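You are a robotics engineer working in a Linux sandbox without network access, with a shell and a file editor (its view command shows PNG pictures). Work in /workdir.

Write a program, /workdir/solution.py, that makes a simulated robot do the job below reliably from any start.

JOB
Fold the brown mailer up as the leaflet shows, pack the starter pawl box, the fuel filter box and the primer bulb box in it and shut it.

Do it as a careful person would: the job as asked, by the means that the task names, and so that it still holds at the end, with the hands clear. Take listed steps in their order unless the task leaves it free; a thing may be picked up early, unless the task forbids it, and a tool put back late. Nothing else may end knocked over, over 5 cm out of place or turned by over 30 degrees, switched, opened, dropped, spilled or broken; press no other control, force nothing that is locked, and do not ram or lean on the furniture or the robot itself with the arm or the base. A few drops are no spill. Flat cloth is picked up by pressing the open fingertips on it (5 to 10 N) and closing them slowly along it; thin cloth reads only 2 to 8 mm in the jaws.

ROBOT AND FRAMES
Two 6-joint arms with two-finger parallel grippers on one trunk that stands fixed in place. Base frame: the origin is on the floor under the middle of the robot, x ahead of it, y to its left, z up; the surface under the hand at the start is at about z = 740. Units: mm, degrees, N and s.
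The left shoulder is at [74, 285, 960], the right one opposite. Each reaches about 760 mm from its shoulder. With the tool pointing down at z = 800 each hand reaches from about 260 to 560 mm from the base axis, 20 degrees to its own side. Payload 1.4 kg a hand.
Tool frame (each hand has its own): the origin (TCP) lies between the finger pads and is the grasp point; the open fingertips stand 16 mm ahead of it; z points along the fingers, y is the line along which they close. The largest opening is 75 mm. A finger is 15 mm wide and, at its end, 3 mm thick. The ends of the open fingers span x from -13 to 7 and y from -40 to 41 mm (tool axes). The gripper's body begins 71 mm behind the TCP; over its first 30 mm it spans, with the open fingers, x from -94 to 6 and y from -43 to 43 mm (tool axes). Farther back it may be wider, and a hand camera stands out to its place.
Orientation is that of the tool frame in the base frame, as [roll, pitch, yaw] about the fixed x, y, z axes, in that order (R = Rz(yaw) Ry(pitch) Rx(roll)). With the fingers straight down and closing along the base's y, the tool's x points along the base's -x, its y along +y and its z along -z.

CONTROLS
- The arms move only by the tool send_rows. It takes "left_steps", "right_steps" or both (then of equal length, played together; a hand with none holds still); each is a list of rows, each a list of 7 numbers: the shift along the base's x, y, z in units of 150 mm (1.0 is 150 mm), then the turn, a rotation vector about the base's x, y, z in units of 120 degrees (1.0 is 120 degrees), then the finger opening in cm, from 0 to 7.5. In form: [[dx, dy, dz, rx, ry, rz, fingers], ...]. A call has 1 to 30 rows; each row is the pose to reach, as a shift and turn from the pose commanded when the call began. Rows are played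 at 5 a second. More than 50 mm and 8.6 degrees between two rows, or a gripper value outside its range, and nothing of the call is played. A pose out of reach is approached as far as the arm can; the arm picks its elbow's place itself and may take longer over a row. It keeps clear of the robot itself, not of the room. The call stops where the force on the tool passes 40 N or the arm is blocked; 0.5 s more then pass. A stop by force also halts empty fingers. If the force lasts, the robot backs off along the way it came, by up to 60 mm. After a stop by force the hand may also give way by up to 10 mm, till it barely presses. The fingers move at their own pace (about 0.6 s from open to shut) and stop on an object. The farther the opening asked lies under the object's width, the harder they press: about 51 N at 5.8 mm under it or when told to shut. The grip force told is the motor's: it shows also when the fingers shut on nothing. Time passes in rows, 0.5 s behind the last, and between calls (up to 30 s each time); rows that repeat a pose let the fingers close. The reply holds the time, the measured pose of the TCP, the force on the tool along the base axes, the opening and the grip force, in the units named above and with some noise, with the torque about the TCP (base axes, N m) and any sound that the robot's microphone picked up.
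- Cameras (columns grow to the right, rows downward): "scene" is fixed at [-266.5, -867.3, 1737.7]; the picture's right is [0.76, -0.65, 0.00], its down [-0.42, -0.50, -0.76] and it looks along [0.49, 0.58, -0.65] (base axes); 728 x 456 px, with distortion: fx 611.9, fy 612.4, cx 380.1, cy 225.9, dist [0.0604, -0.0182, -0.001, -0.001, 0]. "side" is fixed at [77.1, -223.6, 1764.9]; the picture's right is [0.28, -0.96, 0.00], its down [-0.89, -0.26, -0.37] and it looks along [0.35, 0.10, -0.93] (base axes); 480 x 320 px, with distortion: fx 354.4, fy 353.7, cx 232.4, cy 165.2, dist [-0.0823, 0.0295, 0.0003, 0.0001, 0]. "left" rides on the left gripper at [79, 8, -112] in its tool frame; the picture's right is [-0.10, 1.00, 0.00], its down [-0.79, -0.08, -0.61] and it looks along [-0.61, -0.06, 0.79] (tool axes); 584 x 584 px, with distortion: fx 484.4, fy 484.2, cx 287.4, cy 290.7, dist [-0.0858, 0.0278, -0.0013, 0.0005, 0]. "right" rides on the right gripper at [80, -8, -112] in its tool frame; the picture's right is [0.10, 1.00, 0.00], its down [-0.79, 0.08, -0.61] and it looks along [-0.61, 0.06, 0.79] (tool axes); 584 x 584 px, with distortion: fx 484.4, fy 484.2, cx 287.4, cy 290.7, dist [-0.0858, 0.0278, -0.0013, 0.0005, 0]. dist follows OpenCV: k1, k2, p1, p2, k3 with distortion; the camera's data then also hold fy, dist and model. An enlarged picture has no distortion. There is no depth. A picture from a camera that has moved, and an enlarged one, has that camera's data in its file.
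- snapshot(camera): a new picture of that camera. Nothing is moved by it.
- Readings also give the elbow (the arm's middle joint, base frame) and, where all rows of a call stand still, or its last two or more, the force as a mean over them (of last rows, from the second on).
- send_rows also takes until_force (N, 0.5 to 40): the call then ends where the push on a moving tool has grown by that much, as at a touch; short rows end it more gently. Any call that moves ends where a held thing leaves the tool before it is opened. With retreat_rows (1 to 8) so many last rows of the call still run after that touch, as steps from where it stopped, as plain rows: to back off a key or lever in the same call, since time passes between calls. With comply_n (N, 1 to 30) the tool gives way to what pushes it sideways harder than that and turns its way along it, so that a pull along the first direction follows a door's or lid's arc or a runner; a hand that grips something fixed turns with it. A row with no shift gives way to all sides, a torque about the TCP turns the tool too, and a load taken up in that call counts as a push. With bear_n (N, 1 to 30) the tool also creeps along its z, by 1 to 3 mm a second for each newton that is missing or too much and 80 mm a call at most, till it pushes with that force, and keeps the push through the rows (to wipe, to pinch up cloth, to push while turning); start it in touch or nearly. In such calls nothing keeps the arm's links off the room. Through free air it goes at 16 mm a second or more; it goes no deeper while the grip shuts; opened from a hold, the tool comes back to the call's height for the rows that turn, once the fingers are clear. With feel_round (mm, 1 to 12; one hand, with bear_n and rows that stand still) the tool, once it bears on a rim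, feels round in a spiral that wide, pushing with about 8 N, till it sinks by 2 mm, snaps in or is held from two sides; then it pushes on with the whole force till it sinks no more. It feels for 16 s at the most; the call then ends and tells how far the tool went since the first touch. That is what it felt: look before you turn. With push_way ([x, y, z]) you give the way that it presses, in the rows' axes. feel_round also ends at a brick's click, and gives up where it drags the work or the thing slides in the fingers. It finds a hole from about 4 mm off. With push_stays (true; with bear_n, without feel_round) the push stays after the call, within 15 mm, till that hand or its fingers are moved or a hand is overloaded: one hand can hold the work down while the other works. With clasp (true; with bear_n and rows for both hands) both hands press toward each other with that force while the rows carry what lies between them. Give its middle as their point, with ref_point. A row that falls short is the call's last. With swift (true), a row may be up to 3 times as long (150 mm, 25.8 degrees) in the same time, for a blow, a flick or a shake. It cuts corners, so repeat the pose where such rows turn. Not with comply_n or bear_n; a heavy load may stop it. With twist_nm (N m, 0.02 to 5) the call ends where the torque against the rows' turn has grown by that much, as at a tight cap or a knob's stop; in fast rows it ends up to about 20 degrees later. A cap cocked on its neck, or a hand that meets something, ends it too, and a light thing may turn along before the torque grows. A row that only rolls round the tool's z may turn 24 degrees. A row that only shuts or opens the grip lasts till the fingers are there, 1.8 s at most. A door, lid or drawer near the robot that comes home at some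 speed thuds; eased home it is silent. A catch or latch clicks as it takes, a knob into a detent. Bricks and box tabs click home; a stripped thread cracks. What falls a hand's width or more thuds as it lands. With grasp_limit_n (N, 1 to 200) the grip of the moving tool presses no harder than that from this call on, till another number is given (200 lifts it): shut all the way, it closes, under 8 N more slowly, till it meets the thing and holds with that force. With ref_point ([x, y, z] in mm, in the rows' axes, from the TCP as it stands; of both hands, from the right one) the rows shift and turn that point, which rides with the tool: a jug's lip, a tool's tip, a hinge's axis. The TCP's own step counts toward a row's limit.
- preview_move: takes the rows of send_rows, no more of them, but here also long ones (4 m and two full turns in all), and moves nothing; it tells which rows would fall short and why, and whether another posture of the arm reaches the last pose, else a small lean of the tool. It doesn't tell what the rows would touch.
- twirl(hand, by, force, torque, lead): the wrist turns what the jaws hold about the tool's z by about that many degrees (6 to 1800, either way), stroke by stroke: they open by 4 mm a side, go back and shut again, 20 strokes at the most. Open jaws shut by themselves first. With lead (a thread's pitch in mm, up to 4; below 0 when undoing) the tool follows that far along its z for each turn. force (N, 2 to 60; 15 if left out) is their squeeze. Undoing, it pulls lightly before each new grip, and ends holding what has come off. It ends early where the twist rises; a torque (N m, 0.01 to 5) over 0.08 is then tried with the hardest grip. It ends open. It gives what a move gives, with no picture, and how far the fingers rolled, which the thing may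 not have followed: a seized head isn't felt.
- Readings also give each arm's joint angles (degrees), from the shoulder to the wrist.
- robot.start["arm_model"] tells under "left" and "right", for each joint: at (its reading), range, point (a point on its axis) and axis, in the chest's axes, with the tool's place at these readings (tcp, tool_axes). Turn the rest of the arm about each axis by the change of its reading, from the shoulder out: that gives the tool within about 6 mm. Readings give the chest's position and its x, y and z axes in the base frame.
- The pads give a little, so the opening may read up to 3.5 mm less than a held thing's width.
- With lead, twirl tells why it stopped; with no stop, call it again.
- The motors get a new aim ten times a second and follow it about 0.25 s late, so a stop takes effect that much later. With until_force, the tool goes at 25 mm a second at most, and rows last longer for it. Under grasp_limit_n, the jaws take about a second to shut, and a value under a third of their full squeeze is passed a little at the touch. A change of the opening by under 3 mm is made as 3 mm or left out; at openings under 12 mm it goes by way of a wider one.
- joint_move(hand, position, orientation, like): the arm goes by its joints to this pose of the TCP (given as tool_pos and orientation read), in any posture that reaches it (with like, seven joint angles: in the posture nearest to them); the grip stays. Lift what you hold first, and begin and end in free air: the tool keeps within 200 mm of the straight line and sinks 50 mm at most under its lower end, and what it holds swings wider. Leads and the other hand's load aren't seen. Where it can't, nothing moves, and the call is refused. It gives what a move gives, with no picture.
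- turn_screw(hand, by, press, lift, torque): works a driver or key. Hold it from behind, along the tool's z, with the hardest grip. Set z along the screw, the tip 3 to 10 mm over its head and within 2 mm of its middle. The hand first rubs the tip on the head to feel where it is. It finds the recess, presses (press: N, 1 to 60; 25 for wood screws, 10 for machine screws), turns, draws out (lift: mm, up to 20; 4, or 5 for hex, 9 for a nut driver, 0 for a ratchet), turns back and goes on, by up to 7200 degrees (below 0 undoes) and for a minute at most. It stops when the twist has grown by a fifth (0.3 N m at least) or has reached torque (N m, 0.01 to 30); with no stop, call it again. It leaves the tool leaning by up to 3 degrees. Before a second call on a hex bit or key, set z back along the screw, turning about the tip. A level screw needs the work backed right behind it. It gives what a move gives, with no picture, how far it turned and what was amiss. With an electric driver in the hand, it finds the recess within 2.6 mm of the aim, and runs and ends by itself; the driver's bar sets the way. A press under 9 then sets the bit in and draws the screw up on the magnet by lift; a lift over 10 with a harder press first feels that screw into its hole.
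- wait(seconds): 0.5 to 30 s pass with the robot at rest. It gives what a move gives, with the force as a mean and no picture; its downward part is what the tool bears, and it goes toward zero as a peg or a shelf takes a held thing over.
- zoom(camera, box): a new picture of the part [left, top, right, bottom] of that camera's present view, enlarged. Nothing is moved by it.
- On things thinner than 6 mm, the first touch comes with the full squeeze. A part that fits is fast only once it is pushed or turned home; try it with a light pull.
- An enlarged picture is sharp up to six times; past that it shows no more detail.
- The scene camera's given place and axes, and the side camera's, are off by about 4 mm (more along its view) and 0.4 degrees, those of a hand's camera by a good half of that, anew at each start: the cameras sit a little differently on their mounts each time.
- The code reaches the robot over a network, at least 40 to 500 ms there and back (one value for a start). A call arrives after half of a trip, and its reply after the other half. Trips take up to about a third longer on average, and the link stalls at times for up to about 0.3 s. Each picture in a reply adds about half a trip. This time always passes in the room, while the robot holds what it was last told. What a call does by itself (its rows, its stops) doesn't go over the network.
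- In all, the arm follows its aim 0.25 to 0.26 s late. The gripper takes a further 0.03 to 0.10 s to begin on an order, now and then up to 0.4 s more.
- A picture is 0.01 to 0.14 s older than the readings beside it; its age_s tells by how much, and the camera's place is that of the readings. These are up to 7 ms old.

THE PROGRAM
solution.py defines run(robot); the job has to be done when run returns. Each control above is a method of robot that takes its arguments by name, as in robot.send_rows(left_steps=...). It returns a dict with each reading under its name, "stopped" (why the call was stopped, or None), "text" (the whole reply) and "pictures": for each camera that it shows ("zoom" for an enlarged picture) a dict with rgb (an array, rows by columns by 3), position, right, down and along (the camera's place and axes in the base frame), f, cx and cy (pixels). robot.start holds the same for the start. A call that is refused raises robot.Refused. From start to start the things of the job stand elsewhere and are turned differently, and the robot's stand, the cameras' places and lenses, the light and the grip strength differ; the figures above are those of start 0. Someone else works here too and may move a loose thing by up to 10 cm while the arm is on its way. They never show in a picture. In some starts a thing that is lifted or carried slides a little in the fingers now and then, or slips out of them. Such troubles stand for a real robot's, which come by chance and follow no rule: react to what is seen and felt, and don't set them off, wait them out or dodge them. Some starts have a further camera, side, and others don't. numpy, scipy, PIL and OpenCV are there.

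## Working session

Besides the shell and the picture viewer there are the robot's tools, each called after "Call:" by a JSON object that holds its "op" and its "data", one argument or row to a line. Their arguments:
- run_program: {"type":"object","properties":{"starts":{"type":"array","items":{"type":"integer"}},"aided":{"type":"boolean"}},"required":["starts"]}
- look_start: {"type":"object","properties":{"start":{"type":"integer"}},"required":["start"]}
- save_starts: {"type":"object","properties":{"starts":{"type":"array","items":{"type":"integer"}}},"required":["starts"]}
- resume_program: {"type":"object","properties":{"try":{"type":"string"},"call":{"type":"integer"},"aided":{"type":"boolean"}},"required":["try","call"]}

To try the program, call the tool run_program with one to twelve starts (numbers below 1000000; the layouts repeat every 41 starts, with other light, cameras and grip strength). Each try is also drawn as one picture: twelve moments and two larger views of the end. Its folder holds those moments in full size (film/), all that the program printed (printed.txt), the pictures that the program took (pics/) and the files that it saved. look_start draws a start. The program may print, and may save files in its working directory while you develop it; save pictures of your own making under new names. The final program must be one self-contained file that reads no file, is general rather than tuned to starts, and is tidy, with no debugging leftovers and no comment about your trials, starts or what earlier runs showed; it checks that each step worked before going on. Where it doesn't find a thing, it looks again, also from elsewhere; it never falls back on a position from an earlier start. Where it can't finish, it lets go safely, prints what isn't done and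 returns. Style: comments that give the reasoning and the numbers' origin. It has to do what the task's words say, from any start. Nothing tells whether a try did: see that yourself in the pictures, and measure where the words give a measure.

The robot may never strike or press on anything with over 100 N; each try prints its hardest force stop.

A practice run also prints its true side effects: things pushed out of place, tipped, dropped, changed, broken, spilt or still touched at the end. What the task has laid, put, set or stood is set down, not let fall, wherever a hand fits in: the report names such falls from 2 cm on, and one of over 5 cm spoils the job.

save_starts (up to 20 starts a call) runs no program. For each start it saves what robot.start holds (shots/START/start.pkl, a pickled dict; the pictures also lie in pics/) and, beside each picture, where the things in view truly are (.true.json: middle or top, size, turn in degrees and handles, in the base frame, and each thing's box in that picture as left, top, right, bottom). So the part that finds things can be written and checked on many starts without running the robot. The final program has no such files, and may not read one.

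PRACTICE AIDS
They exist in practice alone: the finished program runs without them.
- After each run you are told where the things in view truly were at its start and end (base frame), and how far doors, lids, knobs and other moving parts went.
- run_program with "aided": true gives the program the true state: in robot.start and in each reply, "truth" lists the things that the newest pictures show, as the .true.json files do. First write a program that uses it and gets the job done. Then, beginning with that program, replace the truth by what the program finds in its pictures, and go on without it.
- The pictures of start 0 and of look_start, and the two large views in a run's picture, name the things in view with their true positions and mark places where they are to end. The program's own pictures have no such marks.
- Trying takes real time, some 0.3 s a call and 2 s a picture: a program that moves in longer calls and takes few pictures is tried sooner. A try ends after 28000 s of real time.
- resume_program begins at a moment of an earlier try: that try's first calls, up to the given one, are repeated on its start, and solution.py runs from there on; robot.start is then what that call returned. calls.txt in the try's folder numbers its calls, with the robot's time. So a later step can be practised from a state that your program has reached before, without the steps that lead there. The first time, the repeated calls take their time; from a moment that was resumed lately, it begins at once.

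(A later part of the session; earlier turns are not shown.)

```bash
cd /workdir; wc -l src/*.py; cat dev/mk.sh; cat src/a_geo.py
```

```text
   202 src/a_geo.py
   255 src/b_rig.py
    99 src/c_card.py
   253 src/d_cam.py
   216 src/e_box.py
   268 src/f_job.py
    98 src/fa_plan.py
   327 src/g_fold.py
   121 src/h_lid.py
   262 src/i_pack.py
   156 src/k_run.py
  2257 total
#!/bin/bash
# mk.sh [run-prefix tag]
cd /workdir; cat src/*.py dev/harness.py /tmp/e.py > solution.py
if [ -n "$1" ]; then d=$(ls -d runs/$1* | head -1); echo "STATE='''$(cat $d/state_$2.txt)'''" >> solution.py; grep "CHECKPOINT $2 " $d/log.txt; tail -1 $d/calls.txt; fi
python3 -m py_compile solution.py
import re
from functools import partial

import cv2
import numpy as np
from scipy.optimize import least_squares
from scipy.spatial import cKDTree
from scipy.spatial.transform import Rotation

BENCH = 740.0
UP = np.array([0.0, 0.0, 1.0])
BACKWARD = np.array([-1.0, 0.0, 0.0])
HANDS = ("left", "right")
TAGS = {"left": "L", "right": "R"}


class Trouble(Exception):
    """A step did not work and could not be put right."""


# ---------------------------------------------------------------- geometry

def unit(v):
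    v = np.asarray(v, float)
    return v / np.linalg.norm(v)


def turn(axis, degrees):
    return cv2.Rodrigues(unit(axis) * np.radians(degrees))[0]


def rotvec(R):
    return Rotation.from_matrix(R).as_rotvec()


def sind(a):
    return np.sin(np.radians(a))


def cosd(a):
    return np.cos(np.radians(a))


def wrap(a, period=360.0):
    return (a + period / 2) % period - period / 2


def cross(a, b):
    return np.array([a[1] * b[2] - a[2] * b[1], a[2] * b[0] - a[0] * b[2], a[0] * b[1] - a[1] * b[0]])


def heading(degrees):
    return np.array([cosd(degrees), sind(degrees), 0])


def partner(name):
    return "left" if name == "right" else "right"


def tool_axes(z, x=None, y=None):
    """Tool orientation with the fingers along z and its x (or y) as near to the given one as can be."""
    z = unit(z)
    if x is None:
        x = cross(y, z)
    x = unit(np.asarray(x, float) - np.dot(x, z) * z)
    return np.stack([x, cross(z, x), z], 1)


# ---------------------------------------------------------------- one arm

# Link lengths from robot.start["arm_model"]. Poses are those of the fingertips' middle, 16 mm ahead of the TCP.
SHOULDER_OUT, UPPER_ARM, FOREARM, FOREARM_DROP, WRIST, TIP_ALONG, TIP_ASIDE = 20, 264, 245, 60, 74, 182.3, 44
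TIP_AHEAD = 16.0


def mount_point(side):
    return np.array([60.0, 300.0 * side, 960.0])


def chain(side, q):
    """Fingertip pose, joint points and joint axes for six joint angles in radians."""
    out = np.array([np.cos(q[0]), np.sin(q[0]), 0])
    across = np.array([-out[1], out[0], 0])

    def ray(a):
        return np.sin(a) * out + np.cos(a) * UP

    base = mount_point(side)
    shoulder = base + SHOULDER_OUT * out
    elbow = shoulder + UPPER_ARM * ray(q[1])
    knuckle = elbow + FOREARM * ray(q[1] + q[2]) + FOREARM_DROP * ray(q[1] + q[2] - np.pi / 2)
    link = ray(q[1] + q[2] + q[3])
    wrist = knuckle + WRIST * link
    z = np.cos(q[4]) * link + np.sin(q[4]) * across
    x0 = cross(across, link)
    x = np.cos(q[5]) * x0 + np.sin(q[5]) * cross(z, x0)
    return (wrist + TIP_ASIDE * x + TIP_ALONG * z, np.stack([x, cross(z, x), z], 1),
            np.array([base, shoulder, elbow, knuckle, wrist, wrist]),
            np.array([UP, across, across, across, -x0, z]))


def inverse(side, P, R):
    """Joint angles (elbow up) for a fingertip pose, or None when it is too far away."""
    w = P - TIP_ASIDE * R[:, 0] - TIP_ALONG * R[:, 2] - mount_point(side)
    swing = np.arctan2(w[1], w[0])
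    out = np.array([np.cos(swing), np.sin(swing), 0])
    across = np.array([-out[1], out[0], 0])
    z = R[:, 2]
    pitch = np.arctan2(-z @ out, -z[2])
    link = -np.sin(pitch) * out - np.cos(pitch) * UP
    knuckle = w - WRIST * link
    r, h = knuckle @ out - SHOULDER_OUT, knuckle[2]
    span, fore = np.hypot(r, h), np.hypot(FOREARM, FOREARM_DROP)
    if not 60 < span < UPPER_ARM + fore:
        return None
    lift = np.arctan2(r, h) - np.arccos((UPPER_ARM ** 2 + span ** 2 - fore ** 2) / (2 * UPPER_ARM * span))
    bend = np.arccos((span ** 2 - UPPER_ARM ** 2 - fore ** 2) / (2 * UPPER_ARM * fore)) + np.arctan2(FOREARM_DROP, FOREARM)
    x0 = cross(across, link)
    return np.array([swing, lift, bend, pitch - lift - bend + np.pi, np.arcsin(np.clip(z @ across, -1, 1)),
                     np.arctan2(cross(x0, R[:, 0]) @ z, x0 @ R[:, 0])])


# Joint ranges from the arm model; the swing is kept to the front and the elbow off its straight end.
LOW = np.radians([-110, -60, 22, -88, -88, -118])
HIGH = np.radians([110, 115, 172, 88, 88, 118])


def margin(q):
    """Degrees left to the nearest joint limit (negative beyond it)."""
    return -90.0 if q is None else float(np.degrees(np.minimum(q - LOW, HIGH - q).min()))


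def body_clearance(side, q):
    """Room (mm) left before the robot refuses a pose as too near its own chest plate or column.

    The balls round the hand and the two boxes were fitted to preview_move's answers; they hold to about 7 mm.
    """
    P, R, points, _ = chain(side, q)
    balls = np.array([[90, 10 * side, -139, 48], [-12, 45, -72, 59], [-12, -45, -72, 59], [0, 37, -13, 47], [0, -37, -13, 47]])
    centres, radii = np.vstack([P + balls[:, :3] @ R.T, points[[4, 3]]]), np.r_[balls[:, 3], 69, 82]
    return min((np.linalg.norm(np.maximum(np.maximum(low - centres, centres - high), 0), axis=1) - radii).min()
               for low, high in np.array([[[-200, -416, 814], [130, 416, 840]], [[-200, -40, 0], [5, 40, 2000]]]))


# Balls (x, y, z, radius in the fingertips' frame) that cover a finger and the rest of the hand, measured in pictures.
FINGER_BALLS = np.array([(0, 2, -5, 6), (-8, 4, -22, 13), (-9, 9, -42, 16), (-34, 9, -50, 14), (-8, 13, -66, 16),
                         (-45, 13, -68, 16), (-80, 13, -73, 17)], float)
HAND_BALLS = np.array([(x, y, -87, 18) for x in (-9, -44, -79) for y in (-27, 27)] + [
    (-44, 0, -125, 31), (-44, 0, -160, 31), (-82, 0, -110, 19), (20, 2, -135, 7), (50, 5, -135, 7), (86, 8, -137, 19)], float)


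def arm_balls(side, q, opening):
    """Centres and radii of balls that cover the hand, the wrist with its motor and the forearm."""
    P, R, points, axes = chain(side, q)
    finger = FINGER_BALLS + [0, opening / 2, 0, 0]
    balls = np.vstack([finger, finger * [1, -1, 1, 1], HAND_BALLS * [1, side, 1, 1]])
    wrist = points[4] + np.outer([0, 38, 74], axes[4])
    forearm = np.linspace(points[3], points[2], 6)
    return np.vstack([P + balls[:, :3] @ R.T, wrist, forearm]), np.r_[balls[:, 3], 36, 35, 35, 50, [42] * 5]


def weight_torques(side, q):
    """Rough joint torques (N m) from the links' own weight, which bends the arm a little."""
    P, R, points, axes = chain(side, q)
    masses = ((1.2, (points[1] + points[2]) / 2, 1), (1.0, (points[2] + points[3]) / 2, 2),
              (0.4, points[4], 3), (0.9, P + R @ [-35, 0, -116], 5))
    torques = np.zeros(6)
    for mass, at, last in masses:
        arm = at - points[:last + 1]
        torques[:last + 1] += 9.81e-3 * mass * (arm[:, 0] * axes[:last + 1, 1] - arm[:, 1] * axes[:last + 1, 0])
    return torques


class ArmModel:
    """Maps the joint readings of one arm to where its fingertips and camera truly are.

    The numbers are: six joint zero errors, a shift and a tilt of the whole arm, six joint flexibilities (degrees
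    per N m), and a shift and a turn of the camera on its mount. Their means and spreads were measured by fitting
    this model to hand-camera pictures of the flat blank.
    """

    MEAN = np.array([0, 0, 0, 0, 0, 0, 0, 0, -2, 0, -1.25, 0, .06, .10, .55, .8, .7, 0, 0, 0, 0, 0, 0])
    SPREAD = np.array([1, .7, .7, 3, 3, 4, 8, 6, 4, .3, .3, .001, .03, .04, .15, .25, .4, 2, 2, 1.5, .2, .2, .2])
    PLAY = np.radians([.12, .02, 0, .02, .03, .05])  # gear play: the link trails its motor by this much

    def __init__(self, side, numbers=None):
        self.side = side
        x = self.numbers = self.MEAN.copy() if numbers is None else numbers
        self.zero, self.shift, self.flex = np.radians(x[:6]), x[6:9], np.radians(x[11:17])
        self.tilt = Rotation.from_rotvec(np.radians([x[9], x[10], 0])).as_matrix()
        self.camera_shift, self.camera_turn = x[17:20], Rotation.from_rotvec(np.radians(x[20:23])).as_matrix()

    def pose(self, q, way=0, torques=None):
        torques = weight_torques(self.side, q) if torques is None else torques
        P, R = chain(self.side, q + self.zero + self.flex * torques - self.PLAY * way)[:2]
        base = mount_point(self.side)
        return base + self.tilt @ (P - base) + self.shift, self.tilt @ R

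    def joints(self, P, R):
        base = mount_point(self.side)
        q = inverse(self.side, base + self.tilt.T @ (P - self.shift - base), self.tilt.T @ R)
        return None if q is None else q - self.zero - self.flex * weight_torques(self.side, q - self.zero)
```

```bash
cd /workdir; cat src/b_rig.py src/c_card.py
```

```text
# ---------------------------------------------------------------- moving the arms

# The joints act as springs (N m per radian) behind some friction (the angle by which each trails its aim).
STIFFNESS = np.array([80.0, 80, 80, 10, 10, 10])
FRICTION = np.radians([.23, .7, .45, .45, .45, .33])
MOST_LAG = 92.0  # the robot takes an arm for blocked when it trails its aim by some 105 mm
OPEN = 75.0


class Step:
    """A point on a hand's way: fingertip place, tool axes, opening, and the force to exert there."""

    def __init__(self, P=None, R=None, opening=None, push=(0, 0, 0), finger=0, moment=(0, 0, 0)):
        self.P = None if P is None else np.asarray(P, float)
        self.push = np.r_[push, moment] if len(push) == 3 else push
        self.R, self.opening, self.finger = R, opening, finger

    def after(self, last):
        """This step in full: what it leaves out stays as in the last, and a place given for one finger becomes the middle's."""
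        R = last.R if self.R is None else self.R
        opening = last.opening if self.opening is None else self.opening
        return Step(last.P if self.P is None else self.P - self.finger * opening / 2 * R[:, 1], R, opening, self.push)


class Arm:
    def __init__(self, name):
        self.name, self.side = name, 1 if name == "left" else -1
        self.model = ArmModel(self.side)
        self.q = self.goal = self.aim = None  # joint angles: as read, as wanted, as commanded
        self.way, self.moved = np.zeros(6), np.zeros(6)
        self.step = None
        self.opening = self.gap = OPEN
        self.adrift = False  # after a stop, the aim is known only roughly
        self.holding = None

    def read(self, reply):
        R = Rotation.from_euler("xyz", reply[self.name + "_orientation"], degrees=True).as_matrix()
        self.read_pose = np.array(reply[self.name + "_tool_pos"]) + TIP_AHEAD * R[:, 2], R
        q = inverse(self.side, *self.read_pose)
        if q is None:
            a = np.array(reply[self.name + "_joint angles"])
            q = np.radians([-self.side * a[0], a[1], a[3], a[4], self.side * (a[5] - 90), -self.side * a[6]])
        if self.q is not None:
            self.moved = np.where(abs(q - self.q) > np.radians(.1), np.sign(q - self.q), self.moved)
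        self.q, self.gap = q, reply[self.name + "_opening"]
        self.force = np.array(reply[self.name + "_ft_force"])

    def pose(self):
        return self.model.pose(self.q, self.moved, weight_torques(self.side, self.q) - self.strain())

    def balls(self, q, opening):
        """The balls that cover the arm, where they truly are at these joint readings."""
        centres, radii = arm_balls(self.side, q + self.model.zero, opening)
        return centres + self.model.pose(q)[0] - chain(self.side, q + self.model.zero)[0], radii

    def strain(self):
        """Joint torques beyond friction: what the arm presses with."""
        if self.aim is None:
            return np.zeros(6)
        lag = self.aim - self.q
        return STIFFNESS * (lag - np.clip(lag, -FRICTION, FRICTION))

    def push(self):
        """The force at the fingertips that best explains the strain."""
        P, _, points, axes = chain(self.side, self.q)
        scatter = STIFFNESS * FRICTION
        return np.linalg.lstsq(np.cross(axes, P - points) / 1000 / scatter[:, None], self.strain() / scatter, rcond=None)[0]

    def load(self, q, push):
        """Joint torques that give the fingertips this push."""
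        P, _, points, axes = chain(self.side, q)
        return np.c_[np.cross(axes, P - points), axes][:, :len(push)] @ push / 1000

    def give(self, way):
        """How many mm the fingertips yield for each newton along this way."""
        torques = self.load(self.q, way)
        return 1000 * torques @ (torques * (1 / STIFFNESS + self.model.flex))

    def command(self, q, push):
        """The aim that brings the joints to q: ahead of it by their friction and by the spring the push needs."""
        change = q - self.goal
        moving = abs(change) > np.radians(.08)
        self.way = np.where(moving, np.sign(change), self.way)
        self.goal = np.where(moving, q, self.goal)
        give = self.load(q, push) * (1 / STIFFNESS + self.model.flex)
        give *= MOST_LAG / max(MOST_LAG, np.linalg.norm(chain(self.side, q + give)[0] - chain(self.side, q)[0]))
        aim = q + self.way * (FRICTION + ArmModel.PLAY) + give
        short = 4 - body_clearance(self.side, aim)
        if 0 < short < 40:
            P, R = chain(self.side, aim)[:2]
            aim = inverse(self.side, P - short * BACKWARD, R)
        return np.clip(aim, LOW + np.radians(.7), HIGH - np.radians(.7))


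class Rig:
    """Both arms, moved in true coordinates."""

    def __init__(self, robot):
        self.robot = robot
        self.arms = {name: Arm(name) for name in HANDS}
        self.heard = []
        self.take(robot.start)

    def take(self, reply):
        self.reply = reply
        for arm in self.arms.values():
            arm.read(reply)
        self.heard += [line for line in reply["text"].split("\n") if line.startswith("heard")]

    def wait(self, seconds):
        self.take(self.robot.wait(seconds=seconds))

    def jump(self, name, P, R):
        """Go by the joints through free air; this also tells exactly what the arm's aim is."""
        arm = self.arms[name]
        q = arm.model.joints(np.asarray(P, float), R)
        tip, axes = chain(arm.side, q)[:2]
        a = np.degrees(q)
        self.take(self.robot.joint_move(
            hand=name, position=(tip - TIP_AHEAD * axes[:, 2]).tolist(),
            orientation=Rotation.from_matrix(axes).as_euler("xyz", degrees=True).tolist(),
            like=[-arm.side * a[0], a[1], 0, a[2], a[3], 90 + arm.side * a[4], -arm.side * a[5]]))
        arm.goal, arm.aim, arm.way, arm.adrift = q, q, np.zeros(6), False
        arm.step = Step(np.asarray(P, float), R, arm.opening)

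    def move(self, speed=20.0, pause=0, by_joints=False, **ways):
        """Lead the hands through their steps together, at about `speed` mm a row. Tells whether all was played."""
        options = {k: ways.pop(k) for k in list(ways) if k not in HANDS}
        ways = {name: way if isinstance(way, list) else [way] for name, way in ways.items()}
        rows, last = {name: [] for name in ways}, {name: self.arms[name].step for name in ways}
        for k in range(max(len(way) for way in ways.values())):
            legs = {name: (last[name], way[min(k, len(way) - 1)].after(last[name])) for name, way in ways.items()}
            count = max(self.length(name, *leg, speed, by_joints) for name, leg in legs.items())
            for name, (a, b) in legs.items():
                for f in np.arange(1, count + 1) / count:
                    if by_joints:
                        q = (1 - f) * self.solve(name, a.P, a.R) + f * self.solve(name, b.P, b.R)
                    else:
                        q = self.solve(name, a.P + f * (b.P - a.P), Rotation.from_rotvec(f * rotvec(b.R @ a.R.T)).as_matrix() @ a.R)
                    rows[name].append((q, a.push + f * (b.push - a.push), b.opening))
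                last[name] = b
        for name, planned in rows.items():
            arm = self.arms[name]
            aims = [(arm.command(q, push), opening) for q, push, opening in planned]
            rows[name], arm.step = aims + aims[-1:] * pause, last[name]
        return self.play(rows, **options)

    def lead(self, name, steps, most=20.0, **options):
        """Follow steps under a load that is only roughly known: each is aimed beyond by what the last ones fell short."""
        beyond = np.zeros(3)
        for step in steps:
            self.move(**{name: Step(step.P + beyond, step.R, step.opening, step.push, step.finger)}, **options)
            self.note(f'lead {beyond}', name)
            beyond = beyond - .7 * (self.miss(name) + beyond)
            beyond *= most / max(most, np.linalg.norm(beyond))

    def length(self, name, a, b, speed, by_joints):
        far = np.linalg.norm(b.P - a.P) + 2.5 * np.linalg.norm(b.push[:3] - a.push[:3])
        angle = np.linalg.norm(rotvec(b.R @ a.R.T))
        if by_joints:
            angle = abs(self.solve(name, a.P, a.R) - self.solve(name, b.P, b.R)).max()
        return int(max(1, np.ceil(far / speed), np.ceil(np.degrees(angle) / min(7, speed / 3))))

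    def solve(self, name, P, R):
        """Joint angles for a pose. Just beyond the arm's range the fingertips still go to P, and the hand leans a little."""
        arm = self.arms[name]
        q = arm.model.joints(P, R)
        if margin(q) >= 1:
            return q

        def errors(q):
            at, axes = arm.model.pose(q)
            return np.r_[at - P, np.degrees(rotvec(axes @ R.T)) / 5]

        bounds = LOW + np.radians(1), HIGH - np.radians(1)
        fit = least_squares(errors, np.clip(arm.q if q is None else q, *bounds), bounds=bounds, ftol=1e-4)
        if np.linalg.norm(fit.fun) > 3:
            raise Trouble(f"the {name} hand cannot reach {np.round(P)}")
        return fit.x

    def play(self, rows, **options):
        """Send joint aims as rows, split so that none exceeds the 50 mm and 8.6 degrees allowed."""
        def tcp(name, q):
            P, R = chain(self.arms[name].side, q)[:2]
            return P - TIP_AHEAD * R[:, 2], R

        fine = {name: [] for name in rows}
        before = {name: self.arms[name].aim for name in rows}
        for k in range(len(next(iter(rows.values())))):
            ends = [(tcp(name, before[name]), tcp(name, rows[name][k][0])) for name in rows]
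            count = int(max(max(np.linalg.norm(b[0] - a[0]) / 44, np.linalg.norm(rotvec(b[1] @ a[1].T)) / .13) for a, b in ends)) + 1
            for name in rows:
                q, opening = rows[name][k]
                fine[name] += [(before[name] + (q - before[name]) * i / count, opening) for i in range(1, count + 1)]
                before[name] = q
        for first in range(0, len(next(iter(fine.values()))), 30):
            steps, played = {}, {}
            for name, part in fine.items():
                arm, part = self.arms[name], part[first:first + 30]
                P0, R0 = tcp(name, arm.aim)
                poses = [(*tcp(name, q), opening) for q, opening in part]
                steps[name + "_steps"] = [[*((P - P0) / 150).tolist(), *(np.degrees(rotvec(R @ R0.T)) / 120).tolist(), float(opening) / 10]
                                          for P, R, opening in poses]
                played[name] = [(arm.aim, arm.opening)] + part
            try:
                self.take(self.robot.send_rows(**steps, **options))
            except self.robot.Refused as refusal:
                self.break_off({name: aims[0] for name, aims in played.items()})
                raise Trouble(f"a move was refused: {refusal}")
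            if stopped := self.reply["stopped"]:  # the robot now aims both arms where they stand
                self.break_off({name: (arm.q, arm.opening) for name, arm in self.arms.items()})
                if "left the tool" in stopped:
                    return False
                raise Trouble(f"a move was stopped: {stopped}")
            if short := re.search(r"out of reach.*?row (\d+)", self.reply["text"]):  # the call ended with this row
                self.break_off({name: aims[int(short[1]) - 1] for name, aims in played.items()})
                raise Trouble("a move fell short")
            for name, aims in played.items():
                self.arms[name].aim, self.arms[name].opening = aims[-1]
        return True

    def break_off(self, aims):
        """A move did not run to its end. Go on from these aims and openings, which are right only roughly."""
        for name, (aim, opening) in aims.items():
            arm = self.arms[name]
            arm.goal, arm.aim, arm.opening, arm.way, arm.adrift = arm.q, aim, opening, np.zeros(6), True
            arm.step = Step(*arm.pose(), opening)

    def miss(self, name):
        """How far the fingertips are from where they were sent."""
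        arm = self.arms[name]
        return arm.pose()[0] - arm.step.P

    def settle(self, *names, within=1.5, tries=4):
        """In free air: nudge the joints until the fingertips are where they were sent.

        Friction scatters, so a nudge starts out too weak and grows only for a joint that has not got there.
        """
        effort = {name: np.zeros(6) for name in names}
        for _ in range(tries):
            rows = {}
            for name in names:
                arm = self.arms[name]
                if np.linalg.norm(self.miss(name)) < within:
                    continue
                arm.goal = self.solve(name, arm.step.P, arm.step.R)
                error = arm.goal + ArmModel.PLAY * arm.moved - arm.q
                way = np.sign(error) * (abs(error) > np.radians([.1, .1, .1, .15, .15, .3]))
                arm.way = effort[name] = way * np.where(way * effort[name] > 0, abs(effort[name]) + .3, .75)
                rows[name] = [(np.where(way == 0, arm.q, arm.goal + arm.way * (FRICTION + ArmModel.PLAY)), arm.opening)]
            if not rows:
                return
            self.play(rows)


# ---------------------------------------------------------------- the mailer's shape

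# Mailer frame: origin under the middle of the floor panel, u to the right, v to the back, z up. Outlines and creases
# were measured in pictures of the flat blank. Each entry: parent, a point of the crease, the way the panel extends
# from it, and its outline.
THICK = 3.0
MID = THICK / 2


def mirrored(half):
    return half + [(-u, v) for u, v in half[::-1] if u]


def panel_table():
    table = {
        "floor": (None, (0, 0), (0, 0), [(98.3, -56.6), (98.3, 56.6), (-98.3, 56.6), (-98.3, -56.6)]),
        "front": ("floor", (0, -56.5), (0, -1), mirrored([(0, -108.5), (5.3, -110), (9.2, -113.8), (10.7, -119.2), (95.1, -119.2), (95.1, -56.6)])),
        "back": ("floor", (0, 56.5), (0, 1), mirrored([(95.1, 56.6), (95.1, 119.6)])),
        "lid": ("back", (0, 119.6), (0, 1), mirrored([(87.6, 119.6), (87.6, 229.2)])),
        "tuck": ("lid", (0, 229.2), (0, 1), mirrored([(82.5, 229.2), (82.5, 264.2), (81.2, 272.2), (76.3, 279.4), (68.8, 284.1), (61.3, 285.5)])),
    }
    for s, tag in ((1, "R"), (-1, "L")):
        def add(name, parent, crease, outline):
            points = [(s * u, v) for u, v in outline]
            table[name + tag] = (parent, (s * crease, 0), (s, 0), points if s > 0 else points[::-1])

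        ear = [(95.1, 59.8), (143.3, 59.8), (146.8, 63.6), (146.8, 101.2), (122.2, 115.2), (95.1, 117.5)]
        inner = [(168.2, -53.4), (228.7, -50.7), (228.7, -40.5), (231.4, -38.6), (231.4, -20.4), (228.7, -18.6)]
        add("outer", "floor", 98.3, [(98.3, -56.8), (103.3, -57.7), (161.2, -57.7), (161.2, 57.7), (103.3, 57.7), (98.3, 56.8)])
        add("top", "outer" + tag, 161.2, [(161.2, -53.7), (168.2, -53.4), (168.2, 53.4), (161.2, 53.7)])
        add("inner", "top" + tag, 168.2, inner + [(u, -v) for u, v in inner[::-1]])
        add("backear", "back", 94.9, ear)
        add("frontear", "front", 94.9, [(u, -v) for u, v in ear[::-1]])
        add("wing", "lid", 87.0, [(87.6, 122.2), (95.3, 123.3), (105.3, 127.7), (114.5, 134.2), (123.1, 142.8), (132, 154.4),
                                  (140.8, 168.7), (140.8, 203.2), (87.6, 222.2)])
    return table


def panel_points(outline, spacing):
    """Points along a panel's border and all over it, on its middle plane."""
    outline = np.array(outline, np.float32)
    border = [np.linspace(a, b, int(np.linalg.norm(b - a) / spacing) + 2) for a, b in zip(outline, np.roll(outline, -1, 0))]
    grid = np.mgrid[-235:235:spacing, -120:290:spacing].reshape(2, -1).T
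    points = np.vstack(border + [p for p in grid if cv2.pointPolygonTest(outline, tuple(map(float, p)), False) > 0])
    return np.c_[points, np.full(len(points), MID)]


PANELS = panel_table()
PANEL_POINTS = {name: panel_points(panel[3], 8) for name, panel in PANELS.items()}
PANEL_FACES = {name: np.array([[(u, v, z) for u, v in panel[3]] for z in (0, THICK)]) for name, panel in PANELS.items()}


class Mailer:
    """Where the mailer lies and how far each crease is bent."""

    def __init__(self, x, y, yaw, angles=None):
        self.x, self.y, self.yaw = x, y, yaw
        self.angles = dict.fromkeys(PANELS, 0.0) | (angles or {})
        self.axes = turn(UP, yaw)

    def place(self):
        return np.array([self.x, self.y, self.yaw])

    def bent(self, **angles):
        return Mailer(*self.place(), self.angles | angles)

    def toward(self, goal, share):
        change = goal.place() - self.place()
        return Mailer(*(self.place() + share * np.r_[change[:2], wrap(change[2])]), self.angles)

    def at(self, u, v, z=0.0):
        return np.array([self.x, self.y, BENCH]) + self.axes @ [u, v, z]

    def way(self, u, v, z=0.0):
        return self.axes @ [u, v, z]

    def local(self, P):
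        return (np.asarray(P, float) - self.at(0, 0)) @ self.axes

    def frames(self):
        """For each panel the turn and shift that take its flat (u, v, z) to the room."""
        out = {}
        for name, (parent, crease, outward, _) in PANELS.items():
            if parent is None:
                out[name] = self.axes, self.at(0, 0)
                continue
            R, t = out[parent]
            bend = turn([outward[1], -outward[0], 0], self.angles[name])
            pivot = np.array([*crease, MID])
            out[name] = R @ bend, t + R @ (pivot - bend @ pivot)
        return out

    def points(self):
        return np.vstack([PANEL_POINTS[name] @ R.T + shift for name, (R, shift) in self.frames().items()])

    def faces(self):
        return [face for name, (R, shift) in self.frames().items() for face in PANEL_FACES[name] @ R.T + shift]
```

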